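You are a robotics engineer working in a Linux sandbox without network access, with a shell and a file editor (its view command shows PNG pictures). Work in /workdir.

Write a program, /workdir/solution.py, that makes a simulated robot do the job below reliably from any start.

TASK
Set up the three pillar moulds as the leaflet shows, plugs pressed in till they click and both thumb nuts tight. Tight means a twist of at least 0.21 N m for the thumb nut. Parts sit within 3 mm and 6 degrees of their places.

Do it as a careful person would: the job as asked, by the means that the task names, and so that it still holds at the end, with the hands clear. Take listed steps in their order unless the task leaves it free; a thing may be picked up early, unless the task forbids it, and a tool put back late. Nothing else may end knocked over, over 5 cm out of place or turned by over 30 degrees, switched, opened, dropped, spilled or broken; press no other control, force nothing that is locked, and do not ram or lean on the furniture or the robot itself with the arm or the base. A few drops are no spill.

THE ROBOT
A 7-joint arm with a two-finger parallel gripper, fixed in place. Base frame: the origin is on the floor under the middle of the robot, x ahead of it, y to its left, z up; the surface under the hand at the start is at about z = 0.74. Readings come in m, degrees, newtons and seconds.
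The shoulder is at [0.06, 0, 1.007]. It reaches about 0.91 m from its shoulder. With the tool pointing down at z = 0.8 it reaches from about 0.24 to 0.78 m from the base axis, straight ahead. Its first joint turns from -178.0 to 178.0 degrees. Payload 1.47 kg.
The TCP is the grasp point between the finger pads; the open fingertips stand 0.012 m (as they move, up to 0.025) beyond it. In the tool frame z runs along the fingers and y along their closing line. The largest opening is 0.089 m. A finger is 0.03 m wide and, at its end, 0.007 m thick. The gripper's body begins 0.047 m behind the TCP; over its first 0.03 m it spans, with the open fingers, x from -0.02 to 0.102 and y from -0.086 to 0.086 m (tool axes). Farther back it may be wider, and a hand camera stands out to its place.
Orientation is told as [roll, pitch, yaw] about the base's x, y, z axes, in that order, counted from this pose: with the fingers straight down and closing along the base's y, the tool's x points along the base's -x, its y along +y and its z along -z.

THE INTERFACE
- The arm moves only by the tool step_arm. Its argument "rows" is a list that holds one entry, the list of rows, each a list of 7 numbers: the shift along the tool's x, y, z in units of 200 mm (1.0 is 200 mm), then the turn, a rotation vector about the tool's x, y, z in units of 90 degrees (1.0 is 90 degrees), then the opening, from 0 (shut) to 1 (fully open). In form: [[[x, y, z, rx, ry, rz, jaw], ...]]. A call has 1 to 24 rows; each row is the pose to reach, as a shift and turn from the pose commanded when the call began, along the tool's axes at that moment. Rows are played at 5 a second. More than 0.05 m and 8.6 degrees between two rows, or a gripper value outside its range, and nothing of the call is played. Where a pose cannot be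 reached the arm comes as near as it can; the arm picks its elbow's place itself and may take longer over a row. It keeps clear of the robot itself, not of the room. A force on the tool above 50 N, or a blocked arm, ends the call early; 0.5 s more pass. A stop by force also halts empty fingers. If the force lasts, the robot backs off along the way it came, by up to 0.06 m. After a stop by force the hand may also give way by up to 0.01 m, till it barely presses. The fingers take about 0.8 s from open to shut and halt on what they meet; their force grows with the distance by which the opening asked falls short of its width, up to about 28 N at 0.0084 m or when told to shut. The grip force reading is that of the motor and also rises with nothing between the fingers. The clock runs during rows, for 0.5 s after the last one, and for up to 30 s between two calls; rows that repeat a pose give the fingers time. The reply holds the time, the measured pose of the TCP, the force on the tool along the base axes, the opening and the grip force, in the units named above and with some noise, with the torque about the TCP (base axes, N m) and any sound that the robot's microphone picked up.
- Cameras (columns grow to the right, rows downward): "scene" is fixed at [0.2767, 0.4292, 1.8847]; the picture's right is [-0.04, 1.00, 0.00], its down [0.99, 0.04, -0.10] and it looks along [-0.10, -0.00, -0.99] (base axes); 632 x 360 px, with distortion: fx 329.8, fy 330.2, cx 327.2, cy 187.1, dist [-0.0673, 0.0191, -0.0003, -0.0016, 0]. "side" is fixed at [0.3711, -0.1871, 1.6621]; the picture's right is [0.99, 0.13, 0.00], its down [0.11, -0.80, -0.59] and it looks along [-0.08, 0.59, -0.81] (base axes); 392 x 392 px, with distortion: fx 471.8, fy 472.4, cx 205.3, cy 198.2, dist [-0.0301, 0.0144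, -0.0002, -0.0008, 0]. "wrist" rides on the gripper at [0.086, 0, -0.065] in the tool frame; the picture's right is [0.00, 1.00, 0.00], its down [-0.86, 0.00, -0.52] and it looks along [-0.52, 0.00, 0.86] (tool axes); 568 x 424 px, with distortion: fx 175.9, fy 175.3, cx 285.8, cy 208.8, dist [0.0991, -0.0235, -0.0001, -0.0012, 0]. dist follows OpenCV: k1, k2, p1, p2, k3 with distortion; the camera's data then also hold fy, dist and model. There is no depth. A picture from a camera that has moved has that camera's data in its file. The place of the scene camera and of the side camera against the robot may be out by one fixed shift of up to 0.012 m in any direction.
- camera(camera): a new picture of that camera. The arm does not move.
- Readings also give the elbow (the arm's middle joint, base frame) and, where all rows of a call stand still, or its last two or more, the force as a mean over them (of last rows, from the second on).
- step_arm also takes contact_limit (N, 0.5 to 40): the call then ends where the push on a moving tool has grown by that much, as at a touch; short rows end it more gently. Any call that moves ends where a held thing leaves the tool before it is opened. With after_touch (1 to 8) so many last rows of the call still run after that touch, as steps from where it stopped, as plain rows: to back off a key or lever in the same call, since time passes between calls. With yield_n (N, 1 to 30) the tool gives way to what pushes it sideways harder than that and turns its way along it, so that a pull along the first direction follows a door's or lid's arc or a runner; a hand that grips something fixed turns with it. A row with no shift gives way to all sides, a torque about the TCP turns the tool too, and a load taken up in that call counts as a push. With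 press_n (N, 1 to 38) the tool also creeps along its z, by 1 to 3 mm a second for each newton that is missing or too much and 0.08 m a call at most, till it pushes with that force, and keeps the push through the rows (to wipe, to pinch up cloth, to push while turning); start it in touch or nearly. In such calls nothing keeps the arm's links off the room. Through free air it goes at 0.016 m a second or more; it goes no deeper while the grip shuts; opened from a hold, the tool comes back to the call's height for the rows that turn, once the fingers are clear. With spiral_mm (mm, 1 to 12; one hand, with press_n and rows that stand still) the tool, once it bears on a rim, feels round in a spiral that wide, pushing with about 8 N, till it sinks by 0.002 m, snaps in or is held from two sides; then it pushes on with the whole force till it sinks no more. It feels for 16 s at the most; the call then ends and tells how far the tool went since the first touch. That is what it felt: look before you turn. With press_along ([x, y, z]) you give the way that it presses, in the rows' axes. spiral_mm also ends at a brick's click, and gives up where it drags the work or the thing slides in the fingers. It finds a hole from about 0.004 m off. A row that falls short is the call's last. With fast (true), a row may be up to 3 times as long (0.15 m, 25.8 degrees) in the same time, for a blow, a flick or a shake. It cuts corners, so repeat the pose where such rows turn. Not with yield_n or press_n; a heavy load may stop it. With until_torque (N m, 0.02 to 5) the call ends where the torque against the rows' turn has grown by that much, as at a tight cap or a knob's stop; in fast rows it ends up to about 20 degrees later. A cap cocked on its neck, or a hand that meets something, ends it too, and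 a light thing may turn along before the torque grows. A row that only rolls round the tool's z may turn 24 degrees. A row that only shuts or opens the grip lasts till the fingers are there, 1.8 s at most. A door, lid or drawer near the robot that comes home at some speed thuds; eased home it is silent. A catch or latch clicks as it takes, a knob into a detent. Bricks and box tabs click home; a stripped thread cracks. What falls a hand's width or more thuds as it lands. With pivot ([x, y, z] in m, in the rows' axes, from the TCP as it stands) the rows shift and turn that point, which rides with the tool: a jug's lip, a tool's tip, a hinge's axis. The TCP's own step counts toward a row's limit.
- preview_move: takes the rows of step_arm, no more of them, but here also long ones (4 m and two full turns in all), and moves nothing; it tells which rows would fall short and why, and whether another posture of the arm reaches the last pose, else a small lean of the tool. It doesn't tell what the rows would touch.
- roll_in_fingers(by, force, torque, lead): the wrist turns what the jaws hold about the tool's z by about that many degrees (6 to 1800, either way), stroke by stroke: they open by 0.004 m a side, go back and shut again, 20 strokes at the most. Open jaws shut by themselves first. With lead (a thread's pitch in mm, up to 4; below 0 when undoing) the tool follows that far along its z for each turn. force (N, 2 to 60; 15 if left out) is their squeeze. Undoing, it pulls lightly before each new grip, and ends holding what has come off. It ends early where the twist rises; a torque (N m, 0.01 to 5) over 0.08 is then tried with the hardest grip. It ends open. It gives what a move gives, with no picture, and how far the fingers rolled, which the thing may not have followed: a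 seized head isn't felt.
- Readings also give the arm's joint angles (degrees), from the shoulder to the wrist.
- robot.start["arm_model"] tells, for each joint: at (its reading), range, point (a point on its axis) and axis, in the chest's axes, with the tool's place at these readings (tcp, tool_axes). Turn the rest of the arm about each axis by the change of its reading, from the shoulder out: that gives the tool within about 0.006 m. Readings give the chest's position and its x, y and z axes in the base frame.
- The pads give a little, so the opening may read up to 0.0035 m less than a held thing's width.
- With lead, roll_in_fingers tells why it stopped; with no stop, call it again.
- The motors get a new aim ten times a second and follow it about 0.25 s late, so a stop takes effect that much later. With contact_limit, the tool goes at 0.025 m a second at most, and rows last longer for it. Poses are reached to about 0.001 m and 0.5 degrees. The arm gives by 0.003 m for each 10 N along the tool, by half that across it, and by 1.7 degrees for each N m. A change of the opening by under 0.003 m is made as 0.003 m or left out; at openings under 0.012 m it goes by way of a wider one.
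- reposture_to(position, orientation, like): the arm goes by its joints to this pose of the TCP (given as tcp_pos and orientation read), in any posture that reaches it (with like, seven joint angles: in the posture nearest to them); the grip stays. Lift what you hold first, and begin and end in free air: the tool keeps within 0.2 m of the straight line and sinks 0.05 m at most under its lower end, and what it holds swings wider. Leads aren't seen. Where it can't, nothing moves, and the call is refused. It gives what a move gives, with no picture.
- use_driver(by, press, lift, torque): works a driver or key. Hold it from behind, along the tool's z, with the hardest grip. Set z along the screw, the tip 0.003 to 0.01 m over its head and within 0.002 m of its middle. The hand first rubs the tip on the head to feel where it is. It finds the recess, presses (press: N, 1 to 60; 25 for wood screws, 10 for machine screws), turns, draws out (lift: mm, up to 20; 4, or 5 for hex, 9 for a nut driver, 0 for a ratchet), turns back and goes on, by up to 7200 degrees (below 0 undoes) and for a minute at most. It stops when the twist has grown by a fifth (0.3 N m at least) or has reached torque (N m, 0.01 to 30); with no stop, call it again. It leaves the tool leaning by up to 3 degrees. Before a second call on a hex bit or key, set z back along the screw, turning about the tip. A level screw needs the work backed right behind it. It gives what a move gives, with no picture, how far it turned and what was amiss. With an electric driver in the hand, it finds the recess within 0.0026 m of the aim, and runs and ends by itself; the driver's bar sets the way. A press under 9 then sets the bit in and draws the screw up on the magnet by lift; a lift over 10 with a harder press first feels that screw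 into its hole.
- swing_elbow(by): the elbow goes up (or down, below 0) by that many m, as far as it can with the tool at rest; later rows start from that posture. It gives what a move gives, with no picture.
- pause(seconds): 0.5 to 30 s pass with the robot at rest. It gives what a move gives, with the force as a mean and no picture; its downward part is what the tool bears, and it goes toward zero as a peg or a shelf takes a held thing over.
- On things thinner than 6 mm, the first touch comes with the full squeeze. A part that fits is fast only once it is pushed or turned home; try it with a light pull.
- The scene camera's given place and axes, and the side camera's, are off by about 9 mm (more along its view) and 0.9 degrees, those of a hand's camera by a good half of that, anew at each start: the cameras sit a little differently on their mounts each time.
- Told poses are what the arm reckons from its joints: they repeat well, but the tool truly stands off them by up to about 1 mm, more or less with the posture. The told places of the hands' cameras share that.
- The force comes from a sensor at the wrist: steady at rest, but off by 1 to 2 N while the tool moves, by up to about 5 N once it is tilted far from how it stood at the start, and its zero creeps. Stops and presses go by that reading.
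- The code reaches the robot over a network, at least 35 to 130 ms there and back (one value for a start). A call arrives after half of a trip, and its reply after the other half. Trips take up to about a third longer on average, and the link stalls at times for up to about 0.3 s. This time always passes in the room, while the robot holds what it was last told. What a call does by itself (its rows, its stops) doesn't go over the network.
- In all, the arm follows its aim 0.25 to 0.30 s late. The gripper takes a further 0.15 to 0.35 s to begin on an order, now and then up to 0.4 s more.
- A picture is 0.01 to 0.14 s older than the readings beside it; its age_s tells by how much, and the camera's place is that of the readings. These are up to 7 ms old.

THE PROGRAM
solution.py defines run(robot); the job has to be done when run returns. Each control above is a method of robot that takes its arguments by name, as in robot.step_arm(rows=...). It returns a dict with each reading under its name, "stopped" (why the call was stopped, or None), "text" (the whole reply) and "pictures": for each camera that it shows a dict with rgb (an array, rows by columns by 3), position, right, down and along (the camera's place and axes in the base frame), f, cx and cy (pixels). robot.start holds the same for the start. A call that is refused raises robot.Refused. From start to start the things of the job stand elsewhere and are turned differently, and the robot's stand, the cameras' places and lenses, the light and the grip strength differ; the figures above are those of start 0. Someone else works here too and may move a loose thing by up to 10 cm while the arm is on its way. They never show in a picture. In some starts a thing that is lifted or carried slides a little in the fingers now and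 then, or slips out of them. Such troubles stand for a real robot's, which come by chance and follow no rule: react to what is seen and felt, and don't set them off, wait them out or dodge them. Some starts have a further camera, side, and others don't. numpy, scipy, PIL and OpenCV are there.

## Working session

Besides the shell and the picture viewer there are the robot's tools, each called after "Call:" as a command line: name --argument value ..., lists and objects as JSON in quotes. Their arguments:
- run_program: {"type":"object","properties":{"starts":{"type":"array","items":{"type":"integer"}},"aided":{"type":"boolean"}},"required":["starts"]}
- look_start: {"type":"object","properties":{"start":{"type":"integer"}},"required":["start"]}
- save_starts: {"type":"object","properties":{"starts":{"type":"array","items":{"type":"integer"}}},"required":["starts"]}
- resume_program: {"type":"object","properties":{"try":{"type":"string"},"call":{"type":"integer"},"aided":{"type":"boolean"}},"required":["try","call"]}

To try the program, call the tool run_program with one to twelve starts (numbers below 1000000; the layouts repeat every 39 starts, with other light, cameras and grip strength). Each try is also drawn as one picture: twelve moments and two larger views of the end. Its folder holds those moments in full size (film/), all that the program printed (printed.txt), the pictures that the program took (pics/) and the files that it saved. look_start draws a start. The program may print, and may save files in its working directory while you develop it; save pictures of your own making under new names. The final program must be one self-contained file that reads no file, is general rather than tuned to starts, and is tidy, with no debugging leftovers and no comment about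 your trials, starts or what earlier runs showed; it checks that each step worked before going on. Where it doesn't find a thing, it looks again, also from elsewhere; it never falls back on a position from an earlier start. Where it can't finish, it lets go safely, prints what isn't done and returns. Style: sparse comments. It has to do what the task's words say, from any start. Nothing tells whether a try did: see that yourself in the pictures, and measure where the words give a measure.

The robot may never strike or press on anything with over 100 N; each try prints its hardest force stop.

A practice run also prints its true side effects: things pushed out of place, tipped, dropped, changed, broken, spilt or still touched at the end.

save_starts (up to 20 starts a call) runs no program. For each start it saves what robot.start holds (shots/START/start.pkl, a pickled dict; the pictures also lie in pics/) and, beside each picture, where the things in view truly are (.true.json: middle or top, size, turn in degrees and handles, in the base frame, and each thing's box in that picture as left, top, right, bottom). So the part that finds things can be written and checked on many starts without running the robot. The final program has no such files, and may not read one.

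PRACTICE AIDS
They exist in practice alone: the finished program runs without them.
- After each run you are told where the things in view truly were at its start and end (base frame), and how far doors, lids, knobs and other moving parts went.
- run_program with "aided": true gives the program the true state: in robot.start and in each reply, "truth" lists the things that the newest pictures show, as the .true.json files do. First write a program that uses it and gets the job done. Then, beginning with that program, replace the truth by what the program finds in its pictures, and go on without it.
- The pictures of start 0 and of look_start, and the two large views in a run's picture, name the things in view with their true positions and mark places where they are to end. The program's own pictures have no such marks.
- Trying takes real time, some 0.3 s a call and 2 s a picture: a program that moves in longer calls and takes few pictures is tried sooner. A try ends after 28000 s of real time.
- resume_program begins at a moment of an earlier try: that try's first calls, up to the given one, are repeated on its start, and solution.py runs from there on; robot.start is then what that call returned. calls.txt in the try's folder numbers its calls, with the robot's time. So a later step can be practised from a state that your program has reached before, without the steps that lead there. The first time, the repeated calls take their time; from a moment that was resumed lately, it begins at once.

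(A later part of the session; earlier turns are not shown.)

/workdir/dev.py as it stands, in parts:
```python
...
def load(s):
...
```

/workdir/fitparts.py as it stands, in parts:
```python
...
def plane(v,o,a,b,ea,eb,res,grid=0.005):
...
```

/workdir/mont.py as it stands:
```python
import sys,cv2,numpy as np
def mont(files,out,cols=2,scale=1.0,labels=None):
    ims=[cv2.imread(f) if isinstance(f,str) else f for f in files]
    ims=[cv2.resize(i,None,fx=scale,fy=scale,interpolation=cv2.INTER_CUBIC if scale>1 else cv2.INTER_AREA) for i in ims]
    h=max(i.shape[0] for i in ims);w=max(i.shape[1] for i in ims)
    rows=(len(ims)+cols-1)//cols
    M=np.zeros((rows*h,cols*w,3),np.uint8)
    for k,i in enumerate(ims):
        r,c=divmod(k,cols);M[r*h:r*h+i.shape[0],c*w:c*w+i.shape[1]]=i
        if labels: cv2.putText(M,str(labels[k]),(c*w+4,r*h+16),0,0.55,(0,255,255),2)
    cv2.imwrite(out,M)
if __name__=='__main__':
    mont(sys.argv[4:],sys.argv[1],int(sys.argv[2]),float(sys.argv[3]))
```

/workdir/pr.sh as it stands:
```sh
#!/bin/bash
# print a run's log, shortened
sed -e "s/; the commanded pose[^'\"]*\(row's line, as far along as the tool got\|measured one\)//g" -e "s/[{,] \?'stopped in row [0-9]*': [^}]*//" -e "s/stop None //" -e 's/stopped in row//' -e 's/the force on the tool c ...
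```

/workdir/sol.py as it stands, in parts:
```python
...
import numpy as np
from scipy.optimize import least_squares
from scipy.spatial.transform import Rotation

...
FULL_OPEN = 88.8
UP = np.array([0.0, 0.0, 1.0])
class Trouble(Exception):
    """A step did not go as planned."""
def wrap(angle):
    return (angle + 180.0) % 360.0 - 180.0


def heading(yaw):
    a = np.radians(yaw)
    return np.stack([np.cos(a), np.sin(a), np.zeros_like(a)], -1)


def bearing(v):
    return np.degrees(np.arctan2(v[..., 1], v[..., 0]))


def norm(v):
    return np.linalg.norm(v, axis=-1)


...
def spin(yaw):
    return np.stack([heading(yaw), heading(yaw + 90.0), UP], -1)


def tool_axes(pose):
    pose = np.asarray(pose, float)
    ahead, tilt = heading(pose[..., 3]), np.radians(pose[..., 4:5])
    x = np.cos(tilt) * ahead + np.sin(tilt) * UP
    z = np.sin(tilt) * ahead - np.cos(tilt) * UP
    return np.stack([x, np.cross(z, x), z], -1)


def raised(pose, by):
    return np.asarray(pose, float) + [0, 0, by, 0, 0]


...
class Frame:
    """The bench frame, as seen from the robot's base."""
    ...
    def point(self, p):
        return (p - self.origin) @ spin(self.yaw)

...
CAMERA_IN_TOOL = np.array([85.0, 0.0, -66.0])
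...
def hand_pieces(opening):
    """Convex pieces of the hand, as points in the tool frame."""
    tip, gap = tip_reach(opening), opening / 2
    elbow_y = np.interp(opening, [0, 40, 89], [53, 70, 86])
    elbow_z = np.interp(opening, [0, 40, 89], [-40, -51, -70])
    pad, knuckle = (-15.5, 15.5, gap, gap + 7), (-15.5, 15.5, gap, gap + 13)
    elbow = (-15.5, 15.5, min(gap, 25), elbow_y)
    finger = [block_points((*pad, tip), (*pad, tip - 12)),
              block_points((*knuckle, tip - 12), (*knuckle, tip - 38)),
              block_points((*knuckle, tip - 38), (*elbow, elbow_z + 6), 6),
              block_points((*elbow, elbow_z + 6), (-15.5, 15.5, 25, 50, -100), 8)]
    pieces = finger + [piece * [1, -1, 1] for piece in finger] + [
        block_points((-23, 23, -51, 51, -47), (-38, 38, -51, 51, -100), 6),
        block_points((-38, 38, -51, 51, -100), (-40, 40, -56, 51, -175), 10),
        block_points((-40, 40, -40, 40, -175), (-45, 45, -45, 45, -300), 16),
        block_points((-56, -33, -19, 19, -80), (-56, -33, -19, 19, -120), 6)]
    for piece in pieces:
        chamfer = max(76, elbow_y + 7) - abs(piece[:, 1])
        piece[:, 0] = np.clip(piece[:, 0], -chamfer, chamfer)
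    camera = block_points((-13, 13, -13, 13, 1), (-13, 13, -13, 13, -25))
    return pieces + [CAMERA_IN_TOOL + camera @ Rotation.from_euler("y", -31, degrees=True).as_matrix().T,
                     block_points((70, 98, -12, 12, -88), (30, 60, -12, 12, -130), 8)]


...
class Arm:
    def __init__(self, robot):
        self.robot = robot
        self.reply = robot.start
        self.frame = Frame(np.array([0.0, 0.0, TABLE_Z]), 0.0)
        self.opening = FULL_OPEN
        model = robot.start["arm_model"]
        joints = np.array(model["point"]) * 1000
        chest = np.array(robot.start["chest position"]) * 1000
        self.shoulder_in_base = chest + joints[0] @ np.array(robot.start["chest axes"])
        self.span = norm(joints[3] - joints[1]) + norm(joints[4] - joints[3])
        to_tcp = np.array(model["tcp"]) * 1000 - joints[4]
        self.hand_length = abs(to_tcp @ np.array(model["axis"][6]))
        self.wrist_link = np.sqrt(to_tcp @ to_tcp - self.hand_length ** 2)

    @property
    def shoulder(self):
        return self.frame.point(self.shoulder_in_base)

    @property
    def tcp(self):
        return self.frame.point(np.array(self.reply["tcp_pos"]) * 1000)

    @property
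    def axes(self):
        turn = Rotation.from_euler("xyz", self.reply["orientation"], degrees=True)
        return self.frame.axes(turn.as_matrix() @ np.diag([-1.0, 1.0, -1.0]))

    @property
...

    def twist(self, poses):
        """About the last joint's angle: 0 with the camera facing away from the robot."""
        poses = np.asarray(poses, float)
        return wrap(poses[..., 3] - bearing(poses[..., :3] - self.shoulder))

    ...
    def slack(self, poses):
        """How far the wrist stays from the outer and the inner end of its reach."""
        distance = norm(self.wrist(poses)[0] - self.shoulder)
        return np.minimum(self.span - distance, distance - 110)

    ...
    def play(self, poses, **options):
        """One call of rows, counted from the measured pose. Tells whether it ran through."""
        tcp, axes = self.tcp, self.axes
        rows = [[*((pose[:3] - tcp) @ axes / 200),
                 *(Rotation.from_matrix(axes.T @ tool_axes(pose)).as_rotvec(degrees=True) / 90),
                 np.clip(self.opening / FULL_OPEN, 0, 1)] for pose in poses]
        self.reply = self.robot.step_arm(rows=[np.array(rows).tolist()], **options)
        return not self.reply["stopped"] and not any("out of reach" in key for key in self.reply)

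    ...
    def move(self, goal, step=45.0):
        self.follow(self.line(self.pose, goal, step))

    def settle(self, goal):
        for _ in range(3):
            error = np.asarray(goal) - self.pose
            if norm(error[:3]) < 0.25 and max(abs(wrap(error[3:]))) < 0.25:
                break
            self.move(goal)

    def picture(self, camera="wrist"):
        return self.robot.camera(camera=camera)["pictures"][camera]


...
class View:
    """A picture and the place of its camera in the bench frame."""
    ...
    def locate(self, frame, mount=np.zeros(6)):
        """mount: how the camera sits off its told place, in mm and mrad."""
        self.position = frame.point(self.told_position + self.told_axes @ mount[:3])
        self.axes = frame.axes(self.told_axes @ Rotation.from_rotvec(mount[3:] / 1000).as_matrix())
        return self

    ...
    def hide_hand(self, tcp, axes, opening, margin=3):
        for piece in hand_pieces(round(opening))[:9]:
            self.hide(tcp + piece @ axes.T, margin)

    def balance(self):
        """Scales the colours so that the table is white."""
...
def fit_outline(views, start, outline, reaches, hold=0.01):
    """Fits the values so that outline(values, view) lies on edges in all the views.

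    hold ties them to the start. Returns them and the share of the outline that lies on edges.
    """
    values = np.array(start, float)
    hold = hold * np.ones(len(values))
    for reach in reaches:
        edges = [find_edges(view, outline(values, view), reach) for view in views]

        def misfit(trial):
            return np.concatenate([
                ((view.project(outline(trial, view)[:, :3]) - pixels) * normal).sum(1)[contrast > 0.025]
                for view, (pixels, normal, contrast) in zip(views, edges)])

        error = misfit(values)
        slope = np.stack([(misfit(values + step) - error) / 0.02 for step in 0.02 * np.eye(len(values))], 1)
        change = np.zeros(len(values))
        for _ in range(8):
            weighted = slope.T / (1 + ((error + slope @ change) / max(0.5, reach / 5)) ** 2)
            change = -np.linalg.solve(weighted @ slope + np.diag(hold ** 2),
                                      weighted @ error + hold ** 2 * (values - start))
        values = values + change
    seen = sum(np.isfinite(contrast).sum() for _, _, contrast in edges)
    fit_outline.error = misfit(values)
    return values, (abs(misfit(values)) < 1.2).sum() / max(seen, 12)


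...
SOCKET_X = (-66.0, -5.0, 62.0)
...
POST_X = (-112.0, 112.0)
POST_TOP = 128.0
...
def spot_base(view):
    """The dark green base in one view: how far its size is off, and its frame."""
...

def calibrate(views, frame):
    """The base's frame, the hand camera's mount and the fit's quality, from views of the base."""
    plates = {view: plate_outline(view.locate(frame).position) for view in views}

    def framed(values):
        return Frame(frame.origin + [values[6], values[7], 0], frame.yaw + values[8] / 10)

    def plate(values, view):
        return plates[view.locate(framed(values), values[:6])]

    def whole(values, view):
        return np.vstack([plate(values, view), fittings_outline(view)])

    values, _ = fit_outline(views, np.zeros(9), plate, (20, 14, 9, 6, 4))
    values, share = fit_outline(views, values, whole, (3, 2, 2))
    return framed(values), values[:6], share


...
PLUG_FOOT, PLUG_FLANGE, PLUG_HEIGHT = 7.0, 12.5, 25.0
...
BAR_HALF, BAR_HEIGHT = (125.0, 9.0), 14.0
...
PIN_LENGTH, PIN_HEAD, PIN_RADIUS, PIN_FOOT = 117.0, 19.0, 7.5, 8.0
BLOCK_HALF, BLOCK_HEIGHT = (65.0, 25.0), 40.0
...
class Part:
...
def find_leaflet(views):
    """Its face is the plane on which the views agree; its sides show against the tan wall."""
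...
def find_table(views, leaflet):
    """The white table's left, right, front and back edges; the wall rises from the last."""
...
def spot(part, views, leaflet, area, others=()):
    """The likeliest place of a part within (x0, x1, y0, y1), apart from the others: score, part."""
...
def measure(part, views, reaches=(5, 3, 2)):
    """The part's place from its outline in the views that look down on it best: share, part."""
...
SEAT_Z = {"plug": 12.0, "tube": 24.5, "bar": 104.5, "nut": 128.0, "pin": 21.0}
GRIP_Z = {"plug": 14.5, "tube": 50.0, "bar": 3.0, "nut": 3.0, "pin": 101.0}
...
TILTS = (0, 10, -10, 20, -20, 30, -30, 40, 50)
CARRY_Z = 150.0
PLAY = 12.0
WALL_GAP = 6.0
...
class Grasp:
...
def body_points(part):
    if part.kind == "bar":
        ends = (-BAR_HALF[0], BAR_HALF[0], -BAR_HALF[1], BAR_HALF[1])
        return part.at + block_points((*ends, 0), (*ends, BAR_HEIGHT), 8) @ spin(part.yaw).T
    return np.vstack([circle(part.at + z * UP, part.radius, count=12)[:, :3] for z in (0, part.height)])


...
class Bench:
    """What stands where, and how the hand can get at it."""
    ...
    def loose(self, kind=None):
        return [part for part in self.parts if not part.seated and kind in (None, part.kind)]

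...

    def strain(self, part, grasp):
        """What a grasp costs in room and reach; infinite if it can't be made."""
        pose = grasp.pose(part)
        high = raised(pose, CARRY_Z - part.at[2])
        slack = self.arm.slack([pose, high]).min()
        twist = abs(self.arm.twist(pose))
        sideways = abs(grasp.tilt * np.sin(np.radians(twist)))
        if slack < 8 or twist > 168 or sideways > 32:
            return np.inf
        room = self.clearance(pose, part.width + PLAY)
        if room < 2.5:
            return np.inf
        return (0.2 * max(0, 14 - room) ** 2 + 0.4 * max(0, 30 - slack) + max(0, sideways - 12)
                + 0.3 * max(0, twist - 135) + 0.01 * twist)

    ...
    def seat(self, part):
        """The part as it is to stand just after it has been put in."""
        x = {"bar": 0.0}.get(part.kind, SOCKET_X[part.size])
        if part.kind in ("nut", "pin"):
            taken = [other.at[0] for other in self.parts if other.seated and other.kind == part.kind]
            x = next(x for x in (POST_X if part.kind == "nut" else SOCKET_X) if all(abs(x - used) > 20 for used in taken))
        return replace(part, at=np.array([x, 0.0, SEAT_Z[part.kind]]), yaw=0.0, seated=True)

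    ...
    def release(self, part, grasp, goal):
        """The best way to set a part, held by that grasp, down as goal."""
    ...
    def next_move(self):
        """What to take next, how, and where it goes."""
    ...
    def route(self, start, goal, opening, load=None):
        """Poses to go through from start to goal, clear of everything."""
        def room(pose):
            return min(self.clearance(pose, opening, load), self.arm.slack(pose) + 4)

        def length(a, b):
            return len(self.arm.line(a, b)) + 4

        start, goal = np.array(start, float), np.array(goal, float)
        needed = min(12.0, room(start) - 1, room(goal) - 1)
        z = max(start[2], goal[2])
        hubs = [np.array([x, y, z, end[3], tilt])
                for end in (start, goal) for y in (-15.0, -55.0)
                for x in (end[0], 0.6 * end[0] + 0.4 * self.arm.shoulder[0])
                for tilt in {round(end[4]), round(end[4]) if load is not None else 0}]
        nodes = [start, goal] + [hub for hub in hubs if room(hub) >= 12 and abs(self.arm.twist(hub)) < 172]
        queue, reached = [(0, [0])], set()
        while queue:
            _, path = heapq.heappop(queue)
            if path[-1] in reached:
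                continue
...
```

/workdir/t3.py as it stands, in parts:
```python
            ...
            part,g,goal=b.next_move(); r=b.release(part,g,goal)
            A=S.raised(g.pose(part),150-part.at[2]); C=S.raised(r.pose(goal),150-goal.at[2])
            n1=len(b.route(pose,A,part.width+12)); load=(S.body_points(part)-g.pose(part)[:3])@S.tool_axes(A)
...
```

```bash
cd /workdir && cat exp7.py | head -70; ./pr.sh runs/010_start9 220 | head -70
```

```text
def tip(w): return 0.059098+np.sqrt(0.055**2-(w/2-0.009)**2)+0.061-0.15
J=lambda w: w/0.0888
def run(robot):
    a=Arm(robot)
    a.go([0.34,0.05,0.96]); a.go(R=rpy(0,0,-170)); a.go(R=rpy(0,0,-84))
    bx,by=0.3846,0.05
    for xy,s,ex in (((0.417,-0.206),-0.066,0),((0.421,-0.246),-0.005,0),((0.425,-0.285),0.062,0.0015)):
        w=0.015
        a.go([a.p[0],a.p[1],0.92]); a.go([xy[0],xy[1],0.92],rpy(0,0,-84),jaw=J(w+0.016),hold=1); a.pic(tag='hover')
        a.go([xy[0],xy[1],0.849+tip(w)],hold=1,step=0.03); a.show('at')
        a.go(jaw=0,hold=1); a.show('grip'); a.pic(tag='grip'); a.go([xy[0],xy[1],1.0],step=0.03,hold=1); a.show('up'); a.pic(tag='held')
        a.go([bx,by-s,1.0],rpy(0,0,-90)); a.go([bx+ex,by-s,0.989],hold=2,step=0.03); a.show('over'); a.pic(tag='over')
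        p0=a.p.copy()
        for dx,dy in ((0,0),(0,.001),(0,-.001),(0,.002),(0,-.002),(0.001,0),(-.001,0),(0,.003),(0,-.003)):
            a.go(p0+[dx,dy,0],hold=1)
            a.go(a.p-[0,0,0.012],step=0.001,contact_limit=1.5); a.show('touch %g %g'%(dx,dy))
            if a.p[2]<0.98: break
            a.go(a.p+[0,0,0.004])
        a.pic(tag='touch')
        if a.p[2]<0.98:
            a.go([a.p[0],a.p[1],0.88],step=0.005,contact_limit=3); a.show('down'); a.pic(tag='down')
            a.go(jaw=J(0.03),hold=1); a.go([a.p[0],a.p[1],0.93],step=0.03)
        else: break
    a.save('exp.pkl')
at t 211.4 p [0.4169, -0.2057, 0.8749] o [-0.3, -0.1, -84.1] F [-0.2, -0.1, -0.1] T [0.01, -0.03, 0.0] w 0.0304 gf 0.1 
grip t 212.9 p [0.4169, -0.2057, 0.875] o [-0.3, 0.0, -84.1] F [-0.2, 0.1, -0.2] T [0.01, -0.03, -0.01] w 0.0149 gf 27.2 {'mean force': [-0.19, 0.02, -0.16]}
up t 214.8 p [0.4175, -0.2049, 1.0002] o [-0.3, -0.1, -84.1] F [-0.2, -0.1, -0.4] T [0.01, -0.04, -0.01] w 0.0149 gf 27.8 
over t 219.8 p [0.3847, 0.117, 0.9884] o [-0.2, -0.4, -89.8] F [-0.2, -0.2, -0.3] T [0.04, -0.04, -0.01] w 0.0149 gf 27.7 {'mean force': [-0.25, -0.16, -0.32]}
touch 0 0 t 222.5 p [0.3851, 0.1172, 0.9857] o [-0.2, -0.4, -89.8] F [-0.2, -0.2, -0.4] T [0.03, -0.05, 0.0] w 0.0149 gf 28.4 stop  6: TOUCH }
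touch 0 0.001 t 226.1 p [0.3848, 0.117, 0.9857] o [-0.2, -0.5, -89.8] F [-0.3, -0.1, -0.1] T [-0.03, -0.04, 0.0] w 0.0149 gf 28.2 stop  6: TOUCH }
touch 0 -0.001 t 231.0 p [0.3846, 0.1147, 0.977] o [-0.2, -0.4, -89.8] F [-0.4, 0.1, -0.5] T [-0.02, -0.07, 0.0] w 0.0149 gf 28.4 
down t 235.7 p [0.3846, 0.1155, 0.8872] o [-0.2, -0.4, -89.8] F [-0.1, 0.3, -0.1] T [0.01, -0.1, -0.01] w 0.0149 gf 28.1 stop  20: TOUCH }
at t 242.9 p [0.4194, -0.2462, 0.8727] o [0.0, 0.1, -84.3] F [-0.3, -0.1, -0.3] T [0.01, -0.05, -0.01] w 0.0295 gf 0.0 
grip t 244.5 p [0.4193, -0.2463, 0.8727] o [0.0, 0.1, -84.3] F [-0.4, 0.1, -0.1] T [0.0, -0.06, -0.01] w 0.0151 gf 28.0 {'mean force': [-0.46, -0.01, -0.19]}
up t 246.4 p [0.4195, -0.2467, 0.999] o [0.0, 0.1, -84.4] F [-0.4, 0.3, -0.6] T [-0.05, -0.06, 0.0] w 0.0149 gf 27.8 
over t 249.6 p [0.3843, 0.0546, 0.9887] o [0.2, 0.5, -90.1] F [-0.4, 0.0, -0.1] T [0.0, -0.06, 0.0] w 0.0149 gf 27.8 {'mean force': [-0.4, 0.04, -0.29]}
touch 0 0 t 252.8 p [0.3838, 0.055, 0.9836] o [0.2, 0.5, -90.1] F [-0.5, 0.1, -0.1] T [-0.01, -0.08, 0.0] w 0.0149 gf 27.6 stop  8: TOUCH }
touch 0 0.001 t 256.8 p [0.3851, 0.0551, 0.9835] o [0.2, 0.5, -90.1] F [-0.4, 0.1, 0.0] T [-0.02, -0.06, -0.01] w 0.0149 gf 27.9 stop  8: TOUCH }
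touch 0 -0.001 t 260.8 p [0.3846, 0.0542, 0.9833] o [0.2, 0.5, -90.1] F [-0.6, 0.1, -0.3] T [-0.02, -0.1, -0.01] w 0.0149 gf 27.7 stop  8: TOUCH }
touch 0 0.002 t 264.8 p [0.3847, 0.0571, 0.9833] o [0.2, 0.5, -90.1] F [-0.6, 0.2, -0.1] T [-0.04, -0.1, -0.01] w 0.0149 gf 27.9 stop  8: TOUCH }
touch 0 -0.002 t 269.7 p [0.3842, 0.0524, 0.9768] o [0.2, 0.5, -90.1] F [-0.5, 0.3, -0.3] T [-0.05, -0.08, -0.01] w 0.0149 gf 28.0 
down t 274.1 p [0.3836, 0.053, 0.8943] o [0.2, 0.5, -90.1] F [-0.9, 0.5, -0.7] T [0.03, -0.12, -0.01] w 0.0149 gf 28.1 stop  19: TOUCH }
at t 280.9 p [0.4252, -0.2856, 0.8762] o [-0.3, -0.2, -84.2] F [-0.6, 0.3, -0.3] T [-0.05, -0.1, -0.01] w 0.0295 gf 0.1 
grip t 282.5 p [0.4252, -0.2855, 0.8762] o [-0.3, -0.2, -84.2] F [-0.6, 0.2, -0.2] T [-0.02, -0.1, 0.0] w 0.0149 gf 27.6 {'mean force': [-0.63, 0.14, -0.16]}
up t 284.4 p [0.4254, -0.2848, 1.002] o [-0.4, -0.2, -84.2] F [-0.5, 0.3, -0.4] T [-0.04, -0.09, -0.01] w 0.0149 gf 28.5 
over t 287.6 p [0.3864, -0.0123, 0.9901] o [-0.1, -0.4, -90.0] F [-0.7, 0.0, -0.1] T [-0.02, -0.11, 0.0] w 0.0149 gf 28.2 {'mean force': [-0.66, 0.01, -0.35]}
touch 0 0 t 290.4 p [0.3864, -0.0123, 0.9868] o [-0.1, -0.4, -90.0] F [-0.9, 0.2, 0.5] T [-0.02, -0.09, -0.01] w 0.0149 gf 28.3 stop  6: TOUCH }
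touch 0 0.001 t 293.9 p [0.3867, -0.0115, 0.9871] o [-0.1, -0.4, -90.0] F [-0.6, 0.0, 0.3] T [-0.01, -0.07, 0.0] w 0.0149 gf 27.9 stop  5: TOUCH }
touch 0 -0.001 t 297.2 p [0.3855, -0.0121, 0.9869] o [-0.1, -0.4, -90.0] F [-0.7, -0.1, 0.4] T [0.01, -0.09, -0.01] w 0.0149 gf 27.8 stop  5: TOUCH }
touch 0 0.002 t 300.4 p [0.3866, -0.0107, 0.987] o [-0.1, -0.4, -90.0] F [-0.9, 0.0, 0.1] T [-0.02, -0.12, 0.0] w 0.0149 gf 28.2 stop  5: TOUCH }
touch 0 -0.002 t 305.4 p [0.3855, -0.0136, 0.9768] o [-0.1, -0.5, -90.0] F [-0.4, -0.1, -0.3] T [0.01, -0.07, -0.01] w 0.0149 gf 27.9 
down t 309.9 p [0.3862, -0.0132, 0.89] o [-0.1, -0.4, -90.0] F [-0.6, 0.5, -0.8] T [0.0, -0.07, -0.01] w 0.0149 gf 28.0 stop  20: TOUCH }
```

```bash
cd /workdir && cat t2.py; cat exp6.py | head -60; ./pr.sh runs/009_start9 260 | head -30; ls runs/010_start9 runs/010_start9/pics | head -40
```

```text
from dev import *
for s in map(int,sys.argv[1:]):
    f,m,V,L=cached(s); T=true_parts(s,f); t=time.time()
    lf=S.find_leaflet(V); tb,sh2=S.find_table(V,lf)
    print(s,'mount',m,'leaf',lf.at[:2],lf.yaw,[((p-47.5*S.heading(y+90)-lf.at)[:2],round(float(y))) for p,y in T.get('leaflet',[])],'table',tb,round(sh2,2),round(time.time()-t,1))
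    found=[]; line=[]
    for kind,size in [('plug',0),('plug',1),('plug',2),('tube',2),('tube',1),('tube',0),('bar',0),('nut',0),('nut',0),('pin',0),('pin',0),('pin',0)]:
        p=S.Part(kind,size,np.array([0,0,8.*(kind=='pin')]))
        sc,q=S.spot(p,V[5:],lf,(-590,590,-125,205),found)
        sc2,q2=S.spot(p,V[5:],lf,(-590,590,-125,205),found+[q]) if kind!='bar' else (0,0)
        sh,r=S.measure(q,V); found.append(r)
        tr=T.get(kind+str(size),T.get(kind,[]))
        e=min([(r.at-p)[:2] for p,y in tr],key=S.norm) if tr else np.array([99,99])
        line.append('%s%d %.2f/%.2f %.2f (%.1f,%.1f)%s'%(kind[:2],size,sc,sc2,sh,*e,' %.1f'%S.wrap(r.yaw-tr[0][1]) if kind=='bar' else ''))
    print('   ',' | '.join(line),round(time.time()-t,1))
def tip(w): return 0.059098+np.sqrt(0.055**2-(w/2-0.009)**2)+0.061-0.15
J=lambda w: w/0.0888
def pick(a,xy,ztip,w,yaw,zup=0.91):
    a.go([a.p[0],a.p[1],zup]); a.go([xy[0],xy[1],zup],rpy(0,0,yaw),jaw=J(w+0.016))
    a.go([xy[0],xy[1],ztip+tip(w)],hold=1,step=0.03); a.show('at')
    a.go(jaw=0,hold=3); a.show('grip'); a.go([xy[0],xy[1],zup],step=0.03); a.show('up')
def run(robot):
    a=Arm(robot)
    a.go([0.34,0.05,0.96]); a.go(R=rpy(0,0,-170)); a.go(R=rpy(0,0,-30))
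    bx,by=0.3846,0.05
    for xy,yaw,s,y2,ex in (((0.455,0.02),0,-0.112,-90,0),((0.532,-0.385),-40,0.112,-90,0.002)):
        w=0.028
        if yaw==0:
            a.go([0.455,0.02,0.93],rpy(0,0,0),jaw=J(0.04)); a.go([0.455,0.02,0.80],hold=1); a.pic(tag='pre'); 
            a.go([0.455,0.02,0.743+tip(w)],step=0.005,contact_limit=4); a.show('at'); a.go(jaw=0,hold=3); a.show('grip'); a.go([0.455,0.02,0.93])
        else: pick(a,xy,0.743,w,yaw,0.93)
        a.go([bx,by-s,0.93],rpy(0,0,y2)); a.go([bx+ex,by-s,0.90],hold=2,step=0.03); a.show('over'); a.pic(tag='over')
        a.go(a.p-[0,0,0.012],step=0.002,contact_limit=3); a.show('touch'); a.pic(tag='touch')
        if ex: a.go(hold=2,press_n=8,spiral_mm=3); a.show('press'); a.pic(tag='pressed')
        for k in range(4):
            a.call('roll_in_fingers',by=1800,force=15,torque=0.3,lead=1.25); a.show('roll'); print(a.last['text']); a.pic(tag='roll')
            if 'twist' in a.last['text'] or 'torque:' in a.last['text'].replace('wrist_torque',''): break
        a.jaw=J(0.04)
        a.go([a.p[0],a.p[1],0.93],step=0.03); a.pic(tag='after')
    a.save('exp.pkl')
at t 213.3 p [0.4552, 0.0204, 0.784] o [-0.1, 0.2, 0.0] F [-0.3, -0.2, 0.1] T [0.02, 0.0, 0.0] w 0.0404 gf 0.1 stop  5: TOUCH }
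grip t 215.2 p [0.4553, 0.0203, 0.784] o [-0.1, 0.2, -0.1] F [-0.2, -0.2, -0.5] T [0.02, -0.04, -0.01] w 0.0 gf 19.3 {'mean force': [-0.25, -0.11, -0.43]}
over t 221.0 p [0.384, 0.1619, 0.8996] o [0.0, -0.1, -89.8] F [-0.4, -0.1, -0.1] T [0.01, -0.06, -0.01] w 0.0 gf 19.8 {'mean force': [-0.19, 0.02, -0.38]}
touch t 222.8 p [0.3843, 0.1622, 0.8932] o [0.0, -0.2, -89.8] F [-0.4, 0.3, 0.4] T [-0.03, -0.03, 0.0] w 0.0 gf 19.8 stop  6: TOUCH }
roll t 225.0 p [0.3844, 0.1622, 0.8932] o [0.0, -0.2, -89.8] F [-0.3, 0.3, -0.1] T [-0.05, -0.05, 0.0] w 0.0 gf 20.5 stop the jaws are shut, and hold nothing {'mean force': [-0.19, 0.19, -0.08], 'fingers rolled': 0.0, 'strokes': 0}
time_s: 225.0
tcp_pos: [0.3844, 0.1622, 0.8932]
orientation: [0.0, -0.2, -89.8]
contact_force: [-0.3, 0.3, -0.1]
mean force: [-0.19, 0.19, -0.08]
wrist_torque: [-0.05, -0.05, 0.0]
grip_width: 0.0
gripper_force: 20.5
joint angles: [76.6, -22.2, -48.7, 144.5, -21.0, 52.6, -46.9]
elbow: [0.08, -0.0849, 1.291]
chest position: [-0.0002, -0.0001, 1.007]
chest axes: [[1.0, 0.0, 0.0], [0.0, 1.0, 0.0], [0.0, 0.0, 1.0]]
fingers rolled: 0.0
strokes: 0
stopped: the jaws are shut, and hold nothing
roll t 227.1 p [0.3844, 0.1622, 0.8932] o [0.0, -0.2, -89.8] F [-0.2, 0.2, 0.0] T [-0.04, -0.04, 0.0] w 0.0 gf 19.9 stop the jaws are shut, and hold nothing {'mean force': [-0.16, 0.22, -0.09], 'fingers rolled': 0.0, 'strokes': 0}
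time_s: 227.1
tcp_pos: [0.3844, 0.1622, 0.8932]
orientation: [0.0, -0.2, -89.8]
contact_force: [-0.2, 0.2, 0.0]
mean force: [-0.16, 0.22, -0.09]
wrist_torque: [-0.04, -0.04, 0.0]
grip_width: 0.0
gripper_force: 19.9
joint angles: [76.6, -22.2, -48.7, 144.5, -21.0, 52.6, -46.9]
runs/010_start9:
calls.txt
exp.pkl
film
film.png
pics
printed.txt
solution.py

runs/010_start9/pics:
149_wrist.json
149_wrist.png
152_wrist.json
152_wrist.png
154_wrist.json
154_wrist.png
157_wrist.json
157_wrist.png
167_wrist.json
167_wrist.png
170_wrist.json
170_wrist.png
175_wrist.json
175_wrist.png
178_wrist.json
178_wrist.png
180_wrist.json
180_wrist.png
184_wrist.json
184_wrist.png
200_wrist.json
200_wrist.png
202_wrist.json
202_wrist.png
208_wrist.json
208_wrist.png
211_wrist.json
211_wrist.png
213_wrist.json
213_wrist.png
```

```bash
cd /workdir && P=runs/010_start9/pics; python3 - <<'E'
import cv2
from mont import mont
P='runs/010_start9/pics/'
ims=[cv2.imread(P+f'{k}_wrist.png')[40:340,130:440] for k in (149,152,154,157,167,170)]
mont(ims,'v/a.png',3,1.6)
E
```

```text
(no output)
```

View /workdir/v/a.png

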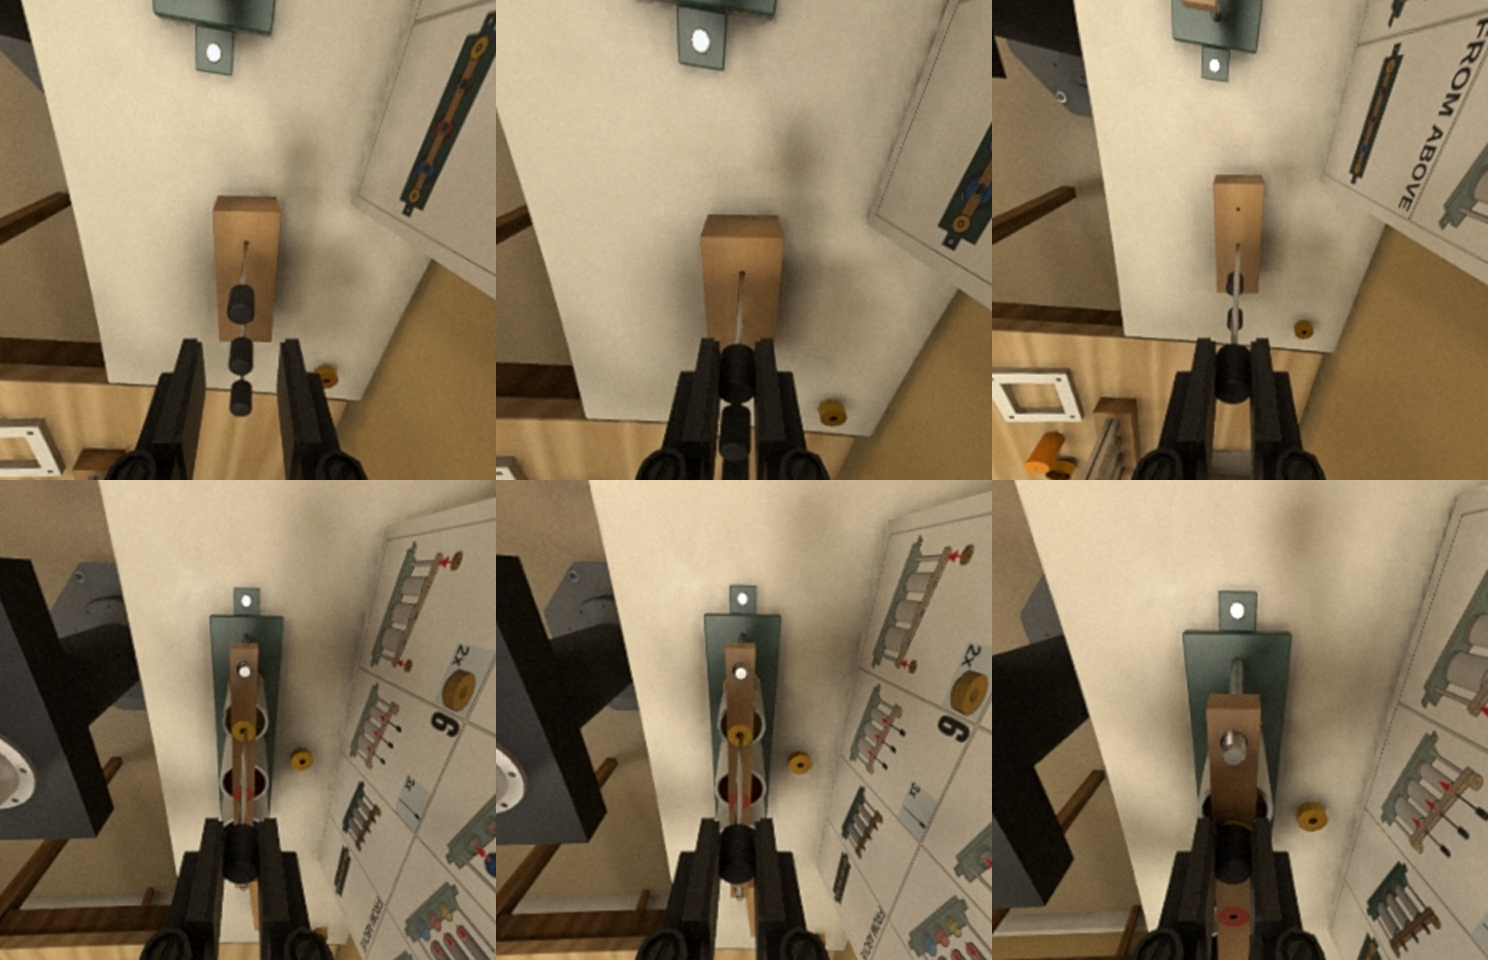

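```bash
cd /workdir && python3 - <<'E'
import re
p='src/a_arm.py'; s=open(p).read()
s=s.replace("from scipy.optimize import least_squares\n","")
s=s.replace('''    def picture(self, camera="wrist"):''','''    def grip(self, opening):
        self.opening = opening
        self.reply = self.robot.step_arm(rows=[[[0, 0, 0, 0, 0, 0, min(opening / FULL_OPEN, 1)]]])

    def touch(self, goal, force=3.0, step=2.0):
        """Goes gently towards goal till something is in the way. Returns the height left."""
        step = max(step, norm(goal[:3] - self.tcp) / 22)
        self.play(self.line(self.pose, goal, step), contact_limit=force)
        return self.tcp[2] - goal[2]

    def press(self, force, rows=2, **options):
        self.play([self.pose] * rows, press_n=force, press_along=(-UP @ self.axes).tolist(), **options)

    def roll(self, by, torque, lead):
        self.reply = self.robot.roll_in_fingers(by=by, force=15, torque=torque, lead=lead)
        self.opening = self.width

    def unwind(self, pose):
        """Goes to pose with the elbow up and the arm in one upright plane."""
        place = self.frame.origin + spin(self.frame.yaw) @ pose[:3]
        axes = spin(self.frame.yaw) @ tool_axes(pose) @ np.diag([-1.0, 1.0, -1.0])
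        like = [bearing(place - self.shoulder_in_base), -10, 0, 110, 0, 80, -self.twist(pose)]
        self.reply = self.robot.reposture_to(position=(place / 1000).tolist(), like=[float(q) for q in like],
                                             orientation=Rotation.from_matrix(axes).as_euler("xyz", degrees=True).tolist())

    def picture(self, camera="wrist"):''')
s=s.replace('''    def twist(self, poses):''','''    @property
    def wound(self):
        joints = np.abs(self.reply["joint angles"])
        return joints[0] > 150 or joints[2] > 100 or joints[4] > 90

    def twist(self, poses):''')
open(p,'w').write(s)
p='src/b_view.py'; s=open(p).read()
s=s.replace("    fit_outline.error = misfit(values)\n","")
open(p,'w').write(s)
p='src/d_plan.py'; s=open(p).read()
s=s.replace("CARRY_Z = 150.0\n","")
s=s.replace("high = raised(pose, CARRY_Z - part.at[2])","high = self.above(pose, part)")
s=s.replace('''    def strain(self, part, grasp):''','''    def above(self, pose, part):
        """The pose raised till the part is clear of all that stands on the table."""
        top = max([POST_TOP] + [other.at[2] + other.height for other in self.parts])
        return raised(pose, max(top + 20 - part.at[2], 20))

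    def strain(self, part, grasp):''')
s=s.replace('''        z = max(start[2], goal[2])
        hubs = [np.array([x, y, z, end[3], tilt])
                for end in (start, goal) for y in (-15.0, -55.0)''','''        z = max(start[2], goal[2])
        hubs = [np.array([x, y, z + lift, end[3], tilt])
                for end in (start, goal) for y, lift in ((-15.0, 0), (-55.0, 0), (-55.0, 25))''')
open(p,'w').write(s)
E
cat > src/e_job.py <<'E'

# ---------------------------------------------------------------- the job

KIT = ([("plug", size) for size in (0, 1, 2)] + [("tube", size) for size in (2, 1, 0)]
       + [("bar", 0)] + [("nut", 0)] * 2 + [("pin", 0)] * 3)
SURE = {"plug": 0.65, "tube": 0.55, "bar": 0.5, "nut": 0.5, "pin": 0.75}
THREAD_LEAD = 1.25
TIGHT = 0.3


class Job:
    def __init__(self, robot):
        self.arm = Arm(robot)
        self.mount = np.zeros(6)
        self.bench = None
        self.held = None

    # ------------------------------------------------------------ looking

    def look(self, margin=3):
        arm = self.arm
        view = View(arm.picture()).locate(arm.frame, self.mount)
        view.hide_hand(arm.tcp, arm.axes, arm.width, margin)
        view.balance()
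        return view

    def find_base(self):
        """A rough frame from any camera; the arm steps aside while it hides the base."""
        arm = self.arm
        pictures = arm.robot.start["pictures"]
        for swing in (0, 40, -80, 120, None):
            error, frame = min((spot_base(View(picture)) for picture in pictures.values()), key=lambda found: found[0])
            if error < 45:
                return frame
            if swing is not None:
                azimuth = bearing(arm.tcp - arm.shoulder) + swing
                arm.move([*(arm.shoulder + 280 * heading(azimuth))[:2], 420, azimuth + arm.twist(arm.pose) / 2, 0])
                pictures = {camera: arm.picture(camera) for camera in pictures}
        raise Trouble("the mould base is not in sight")

    def sweep(self, shift=0.0, height=340.0, margin=3):
        """Pictures of the whole table."""
        arm = self.arm
        views = []
        for x in (np.arange(-450, 451, 150) + shift) * (1 if arm.tcp[0] < 0 else -1):
            tilt = np.interp(norm([x, 20] - arm.shoulder[:2]), [400, 785], [10, 33])
            eye = np.array([x, 75 - 2.5 * tilt - abs(shift) / 2, height])
            pose = np.array([0, 0, 0, bearing(eye - arm.shoulder), tilt])
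            pose[:3] = eye - tool_axes(pose) @ CAMERA_IN_TOOL
            while arm.slack(pose) < 20:
                pose[:3] -= 5 * heading(pose[3])
            self.travel(pose)
            views.append(self.look(margin))
        return views

    def survey(self):
        arm = self.arm
        arm.frame = self.find_base()
        x, y, z, yaw, tilt = arm.pose
        arm.move([x, min(y, -20), max(z, 330), yaw, tilt])
        side = 1 if arm.twist(arm.pose) > 0 else -1
        views = []
        for x, y, z, turn in ((40, -20, 270, 90), (60, -20, 185, 90), (0, -45, 185, 0),
                              (-60, -20, 185, -90), (-40, -20, 270, -90)):
            arm.move([side * x, y, z, 90 + side * turn, 0])
            views.append(self.look(12))
        frames = [frame for error, frame in map(spot_base, views[::4]) if error < 45] or [arm.frame]
        arm.frame = Frame((frames[0].origin + frames[-1].origin) / 2,
                          frames[0].yaw + wrap(frames[-1].yaw - frames[0].yaw) / 2)
        arm.move(arm.pose + [0, -20, 0, 0, 0])
        views += self.sweep(margin=12)
        arm.frame, self.mount, share = calibrate(views, arm.frame)
        if share < 0.6:
            raise Trouble("the mould base could not be measured")
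        for view in views:
            view.locate(arm.frame, self.mount).balance()
        leaflet = find_leaflet(views)
        self.bench = Bench(arm, leaflet, find_table(views, leaflet)[0])
        self.take_stock(views[5:])

    def take_stock(self, views=None):
        """Finds all the parts that are not in place yet."""
        bench = self.bench
        seated = [part for part in bench.parts if part.seated]
        wanted = list(KIT)
        for part in seated:
            wanted.remove((part.kind, part.size * (part.kind != "pin")))
        for shift, height in ((0, 340), (50, 300), (-50, 370)):
            views = views or self.sweep(shift, height)
            found, missing = [], []
            for kind, size in wanted:
                part = Part(kind, size, PIN_FOOT * (kind == "pin") * UP)
                score, part = spot(part, views, bench.leaflet, bench.edges, seated + found)
                if score > SURE[kind]:
                    found.append(measure(part, views)[1])
                else:
                    missing.append(str(part))
            if not missing:
                break
            views = None
        else:
            raise Trouble("not found: " + ", ".join(missing))
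        bench.parts = seated + found
        pins = np.array([pin.at for pin in bench.loose("pin")])
        if len(pins) == 3:
            row = max((a - b for a in pins for b in pins), key=norm)
            bench.block = (*pins.mean(0)[:2], bearing(row), *BLOCK_HALF, 0, BLOCK_HEIGHT)

    def sight(self, part):
        """Corrects the part's place by a new picture."""
        view = self.look()
        x, y = part.at[:2]
        score, seen = spot(part, [view], self.bench.leaflet, (x - 8, x + 8, y - 8, y + 8))
        share, seen = measure(seen, [view])
        if score < 0.35 or share < 0.4 or norm(seen.at - part.at) > 6:
            raise Trouble(f"the {part} is not where it was")
        part.at, part.yaw = seen.at, seen.yaw

    # ------------------------------------------------------------ moving things

    def travel(self, goal):
        arm = self.arm
        stops = [goal]
        if self.bench:
            stops = self.bench.route(arm.pose, goal, arm.opening or arm.width, self.held)
        for stop in stops:
            arm.move(stop)

    def straighten(self):
        arm = self.arm
        azimuth = bearing(-arm.shoulder)
        pose = np.array([*(arm.shoulder + 300 * heading(azimuth))[:2], 400, azimuth, 0])
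        self.travel(pose)
        arm.unwind(pose)

    def pick(self, part, grasp):
        arm, bench = self.arm, self.bench
        turn = grasp.yaw - part.yaw
        arm.opening = part.width + PLAY
        self.travel(bench.above(grasp.pose(part), part))
        self.sight(part)
        hover = part.height - GRIP_Z[part.kind] + 25
        arm.move(raised(grasp.pose(part), hover))
        self.sight(part)
        if part.kind == "bar":
            grasp.yaw = part.yaw + turn
        pose = grasp.pose(part)
        arm.move(raised(pose, hover - 15))
        arm.settle(raised(pose, hover - 15))
        if arm.touch(pose, 4, 4) > 2:
            raise Trouble(f"something is in the way of the fingers at the {part}")
        arm.settle(pose)
        arm.grip(0)
        if abs(arm.width - part.width) > 2.5:
            raise Trouble(f"the grip missed the {part}")
        bench.parts.remove(part)
        self.held = (body_points(part) - pose[:3]) @ tool_axes(pose)
        arm.move(bench.above(pose, part), 30)

    def let_go(self, part):
        arm = self.arm
        arm.grip(part.width + PLAY)
        self.held = None
        self.bench.parts.append(part)
        arm.move(self.bench.above(arm.pose, part), 30)

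    def approach(self, pose, height):
        self.arm.move(raised(pose, height), 30)
        self.arm.settle(raised(pose, height))

    def set_down(self, part, pose):
        self.approach(pose, 20)
        if self.arm.touch(raised(pose, -4)) > 16:
            raise Trouble(f"there is no room to set the {part} down")

    def fit_plug(self, part, pose):
        arm = self.arm
        self.approach(pose, 18)
        arm.touch(raised(pose, -2), 4)
        for force in (30, 38):
            arm.press(force, spiral_mm=4)
            if "snap" in arm.reply.get("heard", ""):
                return
        raise Trouble(f"the {part} does not click")

    def slide_on(self, part, pose, depth, force):
        arm = self.arm
        self.approach(pose, depth + 10)
        for _ in range(3):
            if arm.touch(np.r_[arm.tcp[:2], pose[2] - 3, pose[3:]]) < 5.5:
                return
            arm.press(force, spiral_mm=4)
        raise Trouble(f"the {part} does not go home")

    def fit_tube(self, part, pose):
        self.slide_on(part, pose, PLUG_HEIGHT - PLUG_FLANGE, 12)

    def fit_bar(self, part, pose):
        self.slide_on(part, pose, POST_TOP - SEAT_Z["bar"], 10)

    def fit_nut(self, part, pose):
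        arm = self.arm
        self.approach(pose, 10)
        arm.touch(raised(pose, -5))
        self.screw(part, 1700)

    def screw(self, part, angle):
        arm = self.arm
        while angle > 0:
            arm.roll(min(angle, 1800), TIGHT, THREAD_LEAD)
            if "twist" in (arm.reply["stopped"] or ""):
                return True
            if arm.reply["stopped"]:
                raise Trouble(arm.reply["stopped"])
            angle -= max(abs(arm.reply["fingers rolled"]), 20) + 6
        return False

    def tighten(self, nut):
        arm = self.arm
        nut.at[2] = SEAT_Z["bar"] + BAR_HEIGHT + 1
        grasp = self.bench.release(nut, Grasp(0), nut)
        pose = grasp.pose(nut)
        arm.opening = nut.width + PLAY
        self.travel(self.bench.above(pose, nut))
        self.approach(pose, 18)
        arm.touch(pose, 4, 4)
        if not self.screw(nut, 1800):
            raise Trouble("a nut does not get tight")
        arm.move(self.bench.above(arm.pose, nut), 30)

    def fit_pin(self, part, pose):
        arm = self.arm
        depth = SEAT_Z["bar"] + BAR_HEIGHT - SEAT_Z["pin"]
        ahead, aside = heading(pose[3]), heading(pose[3] + 90)
        offsets = [1.2 * (i + j % 2 / 2) * ahead + j * aside for i in range(-5, 6) for j in range(-3, 4)]
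        self.approach(pose, depth + 10)
        for offset in sorted(offsets, key=lambda offset: np.hypot(offset @ ahead, 2.2 * offset @ aside))[:40]:
            aim = pose + [*offset, 0, 0]
            self.approach(aim, depth + 3)
            if arm.touch(raised(aim, depth - 8), 1.5, 1) < 2:
                break
            arm.move(raised(arm.pose, 3))
        else:
            raise Trouble("a pin does not find its hole")
        if arm.touch(raised(aim, -3), 3, 5) > 7:
            raise Trouble("a pin does not go home")

    def transfer(self, part, grasp, goal):
        self.pick(part, grasp)
        pose = self.bench.release(part, grasp, goal).pose(goal)
        self.travel(self.bench.above(pose, goal))
        self.look()
        fit = getattr(self, "fit_" + part.kind) if goal.seated else self.set_down
        fit(goal, pose)
        self.let_go(goal)
        self.look()

    def work(self):
        self.survey()
        tight = False
        for _ in range(30):
            if self.arm.wound:
                self.straighten()
            if not tight and all(part.kind == "pin" for part in self.bench.loose()):
                nuts = [part for part in self.bench.parts if part.kind == "nut"]
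                for nut in (nuts[1], nuts[0], nuts[1]):
                    self.tighten(nut)
                tight = True
            if not self.bench.loose():
                break
            try:
                self.transfer(*self.bench.next_move())
            except Trouble as trouble:
                print(trouble)
                if self.held is not None or "no room" in str(trouble):
                    raise
                self.arm.opening = max(self.arm.opening, self.arm.width + PLAY * (self.arm.opening == 0))
                self.arm.move(raised(self.arm.pose, max(0, 190 - self.arm.tcp[2])))
                self.take_stock()
        self.straighten()


def run(robot):
    job = Job(robot)
    try:
        job.work()
        print("done")
    except (Trouble, robot.Refused) as trouble:
        print("Not done:", trouble)
E
python3 - <<'E'
p='/workdir/src/d_plan.py'; s=open(p).read()
s=s.replace('''            x = next(x for x in (POST_X if part.kind == "nut" else SOCKET_X) if all(abs(x - used) > 20 for used in taken))''','''            x = next(x for x in (POST_X if part.kind == "nut" else SOCKET_X) if all(abs(x - used) > 20 for used in taken))''')
open(p,'w').write(s)
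E
cat > src/z_dev.py <<'E'


# ======== development wrapper (not part of the final program)
import pickle, time, traceback, re
np.set_printoptions(precision=1, suppress=True, linewidth=200)
LOG = []; TXT = open('trace.txt', 'w'); JOB = [None]; DEPTH = [0]
def note(*a): print('  ' * DEPTH[0] + ' '.join(str(x) for x in a), file=TXT, flush=True)
def short(x):
    if isinstance(x, Part): return '%s%s%s' % (x, '*' * x.seated, np.round([*x.at, x.yaw], 1))
    if isinstance(x, Grasp): return 'G(%.0f,%.0f,%.0f c%.0f)' % (x.yaw, x.tilt, x.along, x.cost)
    if isinstance(x, (float, np.floating)): return '%.2f' % x
    if isinstance(x, (list, tuple)): return '[%d]' % len(x) if len(x) > 4 or any(isinstance(v, View) for v in x) else '(' + ' '.join(map(short, x)) + ')'
    if isinstance(x, np.ndarray): return str(x) if x.size < 10 else 'arr'
    if isinstance(x, (int, str, bool, np.bool_, type(None))): return str(x)
    return '_'
class Spy:
    def __init__(s, r): s.r = r; s.start = r.start; s.Refused = r.Refused; s.n = 0
    def __getattr__(s, name):
        def call(**k):
            s.n += 1
            rep = getattr(s.r, name)(**k); job = JOB[0]; arm = job.arm
            keep = {a: b for a, b in rep.items() if a not in ('pictures', 'text')}
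            if name == 'camera':
                LOG.append((s.n, 'cam', rep['pictures'], {a: b for a, b in arm.reply.items() if a not in ('pictures', 'text', 'arm_model')}, keep, (arm.frame.origin, arm.frame.yaw, job.mount)))
                tr = [(t['name'], arm.frame.point(np.array(t['centre']) * 1000), t['tilt'], wrap(t['yaw'] - arm.frame.yaw)) for t in rep.get('truth', []) or [] if 'centre' in t and 'tilt' in t]
                tr = sorted(tr, key=lambda t: norm(t[1] - arm.tcp + [0, 0, 25]))[:1] if job.bench else []
                note('#%d cam' % s.n, *['TRUE %s %s rel %s tilt %s yaw %.0f' % (n, p, (p - arm.tcp) @ arm.axes, t, y) for n, p, t, y in tr])
            elif 'tcp_pos' in rep:
                old = arm.reply; arm.reply = rep
                odd = {re.sub('the tool ', '', a)[:24]: b for a, b in keep.items() if a not in ('time_s', 'tcp_pos', 'orientation', 'contact_force', 'wrist_torque', 'grip_width', 'gripper_force', 'joint angles', 'elbow', 'chest position', 'chest axes', 'stopped', 'mean force', 'truth') and not a.startswith('stopped in row')}
                opts = {a: b for a, b in k.items() if a not in ('rows', 'press_along', 'position', 'orientation', 'like')}
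                line = '#%d t%.0f %s %s p%s w%.1f F%s' % (s.n, rep['time_s'], name[:4], opts or '', arm.pose, arm.width, np.array(rep['contact_force']))
                if name != 'step_arm': line += ' T%.2f' % rep['wrist_torque'][2]
                line += ' q%s' % np.round(rep['joint angles']).astype(int)[[0, 2, 4, 6]]
                stop = (rep['stopped'] or '').replace('the force on the tool changed by as much as was asked', 'TOUCH')[:110]
                note(('!' if opts or odd or stop or name != 'step_arm' else '.') + line, stop, str(odd)[:260] if odd else '')
                LOG.append((s.n, name, opts, keep)); arm.reply = old
            return rep
        return call
def traced(owner, name, enter=True):
    f = getattr(owner, name) if owner else globals()[name]
    def g(*a, **k):
        if enter: note('>', name, *[short(x) for x in a[1:]]); DEPTH[0] += 1
        try: r = f(*a, **k)
        except Trouble as t:
            if not hasattr(t, 'told'): t.told = 1; note('TROUBLE', t)
            raise
        finally: DEPTH[0] -= enter
        if not enter: note('=', name, short(r))
        return r
    setattr(owner, name, g) if owner else globals().__setitem__(name, g)
for n in list(vars(Job)):
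    if callable(getattr(Job, n)) and n not in ('__init__', 'look', 'work', 'approach', 'travel'): traced(Job, n)
for n in ('spot', 'measure', 'calibrate', 'find_table'): traced(None, n, False)
_init = Job.__init__
def _new(self, robot): _init(self, robot); JOB[0] = self
Job.__init__ = _new
_run = run
def run(robot):
    t = time.process_time()
    try: _run(Spy(robot))
    except Exception: print(traceback.format_exc()[-700:])
    job = JOB[0]; b = job.bench
    if b: note('leaflet', b.leaflet, 'edges', b.edges, 'shoulder', job.arm.shoulder, 'mount', job.mount)
    pickle.dump((LOG, b and (b.leaflet.at, b.leaflet.yaw, b.edges, b.block, [vars(p) for p in b.parts])), open('log.pkl', 'wb'))
    print('t %.0f cpu %.0f' % (job.arm.reply['time_s'], time.process_time() - t))
E
cat > mk.sh <<'E'
#!/bin/bash
cd /workdir; cat src/[a-w]_*.py > sol.py; cat sol.py src/z_dev.py > solution.py; python3 -m py_compile solution.py && python3 -m pyflakes sol.py 2>/dev/null
E
chmod +x mk.sh; ./mk.sh; sed -i 's/A=S.raised(g.pose(part),150-part.at\[2\]); C=S.raised(r.pose(goal),150-goal.at\[2\])/A=b.above(g.pose(part),part); C=b.without(part).above(r.pose(goal),goal)/' t3.py
python3 - <<'E'
from dev import *
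B=pickle.load(open('bases.pkl','rb'))
for s in range(39):
    st=pickle.load(open(f'shots/{s}/start.pkl','rb'))
    r=[(S.spot_base(S.View(p)),k) for k,p in st['pictures'].items()]
    (e,f),k=min(r,key=lambda x:x[0][0])
    print(s,k[:2],'%.0f'%e,'%.0f'%S.norm(f.origin[:2]-1000*np.array(B[s][0][:2])),'%.0f'%S.wrap(f.yaw-np.degrees(B[s][1])+90),end=' | ')
E
```

```text
0 si 16 1 -1 | 1 si 16 2 0 | 2 si 12 3 0 | 3 si 18 4 0 | 4 wr 25 27 -1 | 5 si 16 1 2 | 6 wr 25 20 0 | 7 si 32 17 0 | 8 si 19 4 -0 | 9 si 20 1 0 | 10 wr 36 1 0 | 11 si 19 2 0 | 12 si 12 2 0 | 13 sc 16 1 0 | 14 si 24 1 0 | 15 wr 14 1 0 | 16 si 18 3 0 | 17 wr 18 2 0 | 18 si 21 3 0 | 19 si 16 4 0 | 20 sc 18 12 0 | 21 wr 9 2 0 | 22 wr 149 11 6 | 23 wr 16 4 0 | 24 si 14 13 0 | 25 si 21 3 0 | 26 si 16 3 0 | 27 sc 16 20 0 | 28 si 28 3 0 | 29 wr 34 2 -0 | 30 si 23 14 1 | 31 wr 14 2 0 | 32 si 28 2 0 | 33 sc 25 31 1 | 34 si 19 2 0 | 35 si 31 10 -1 | 36 si 75 24 -0 | 37 wr 24 3 0 | 38 si 22 2 0 | 
```

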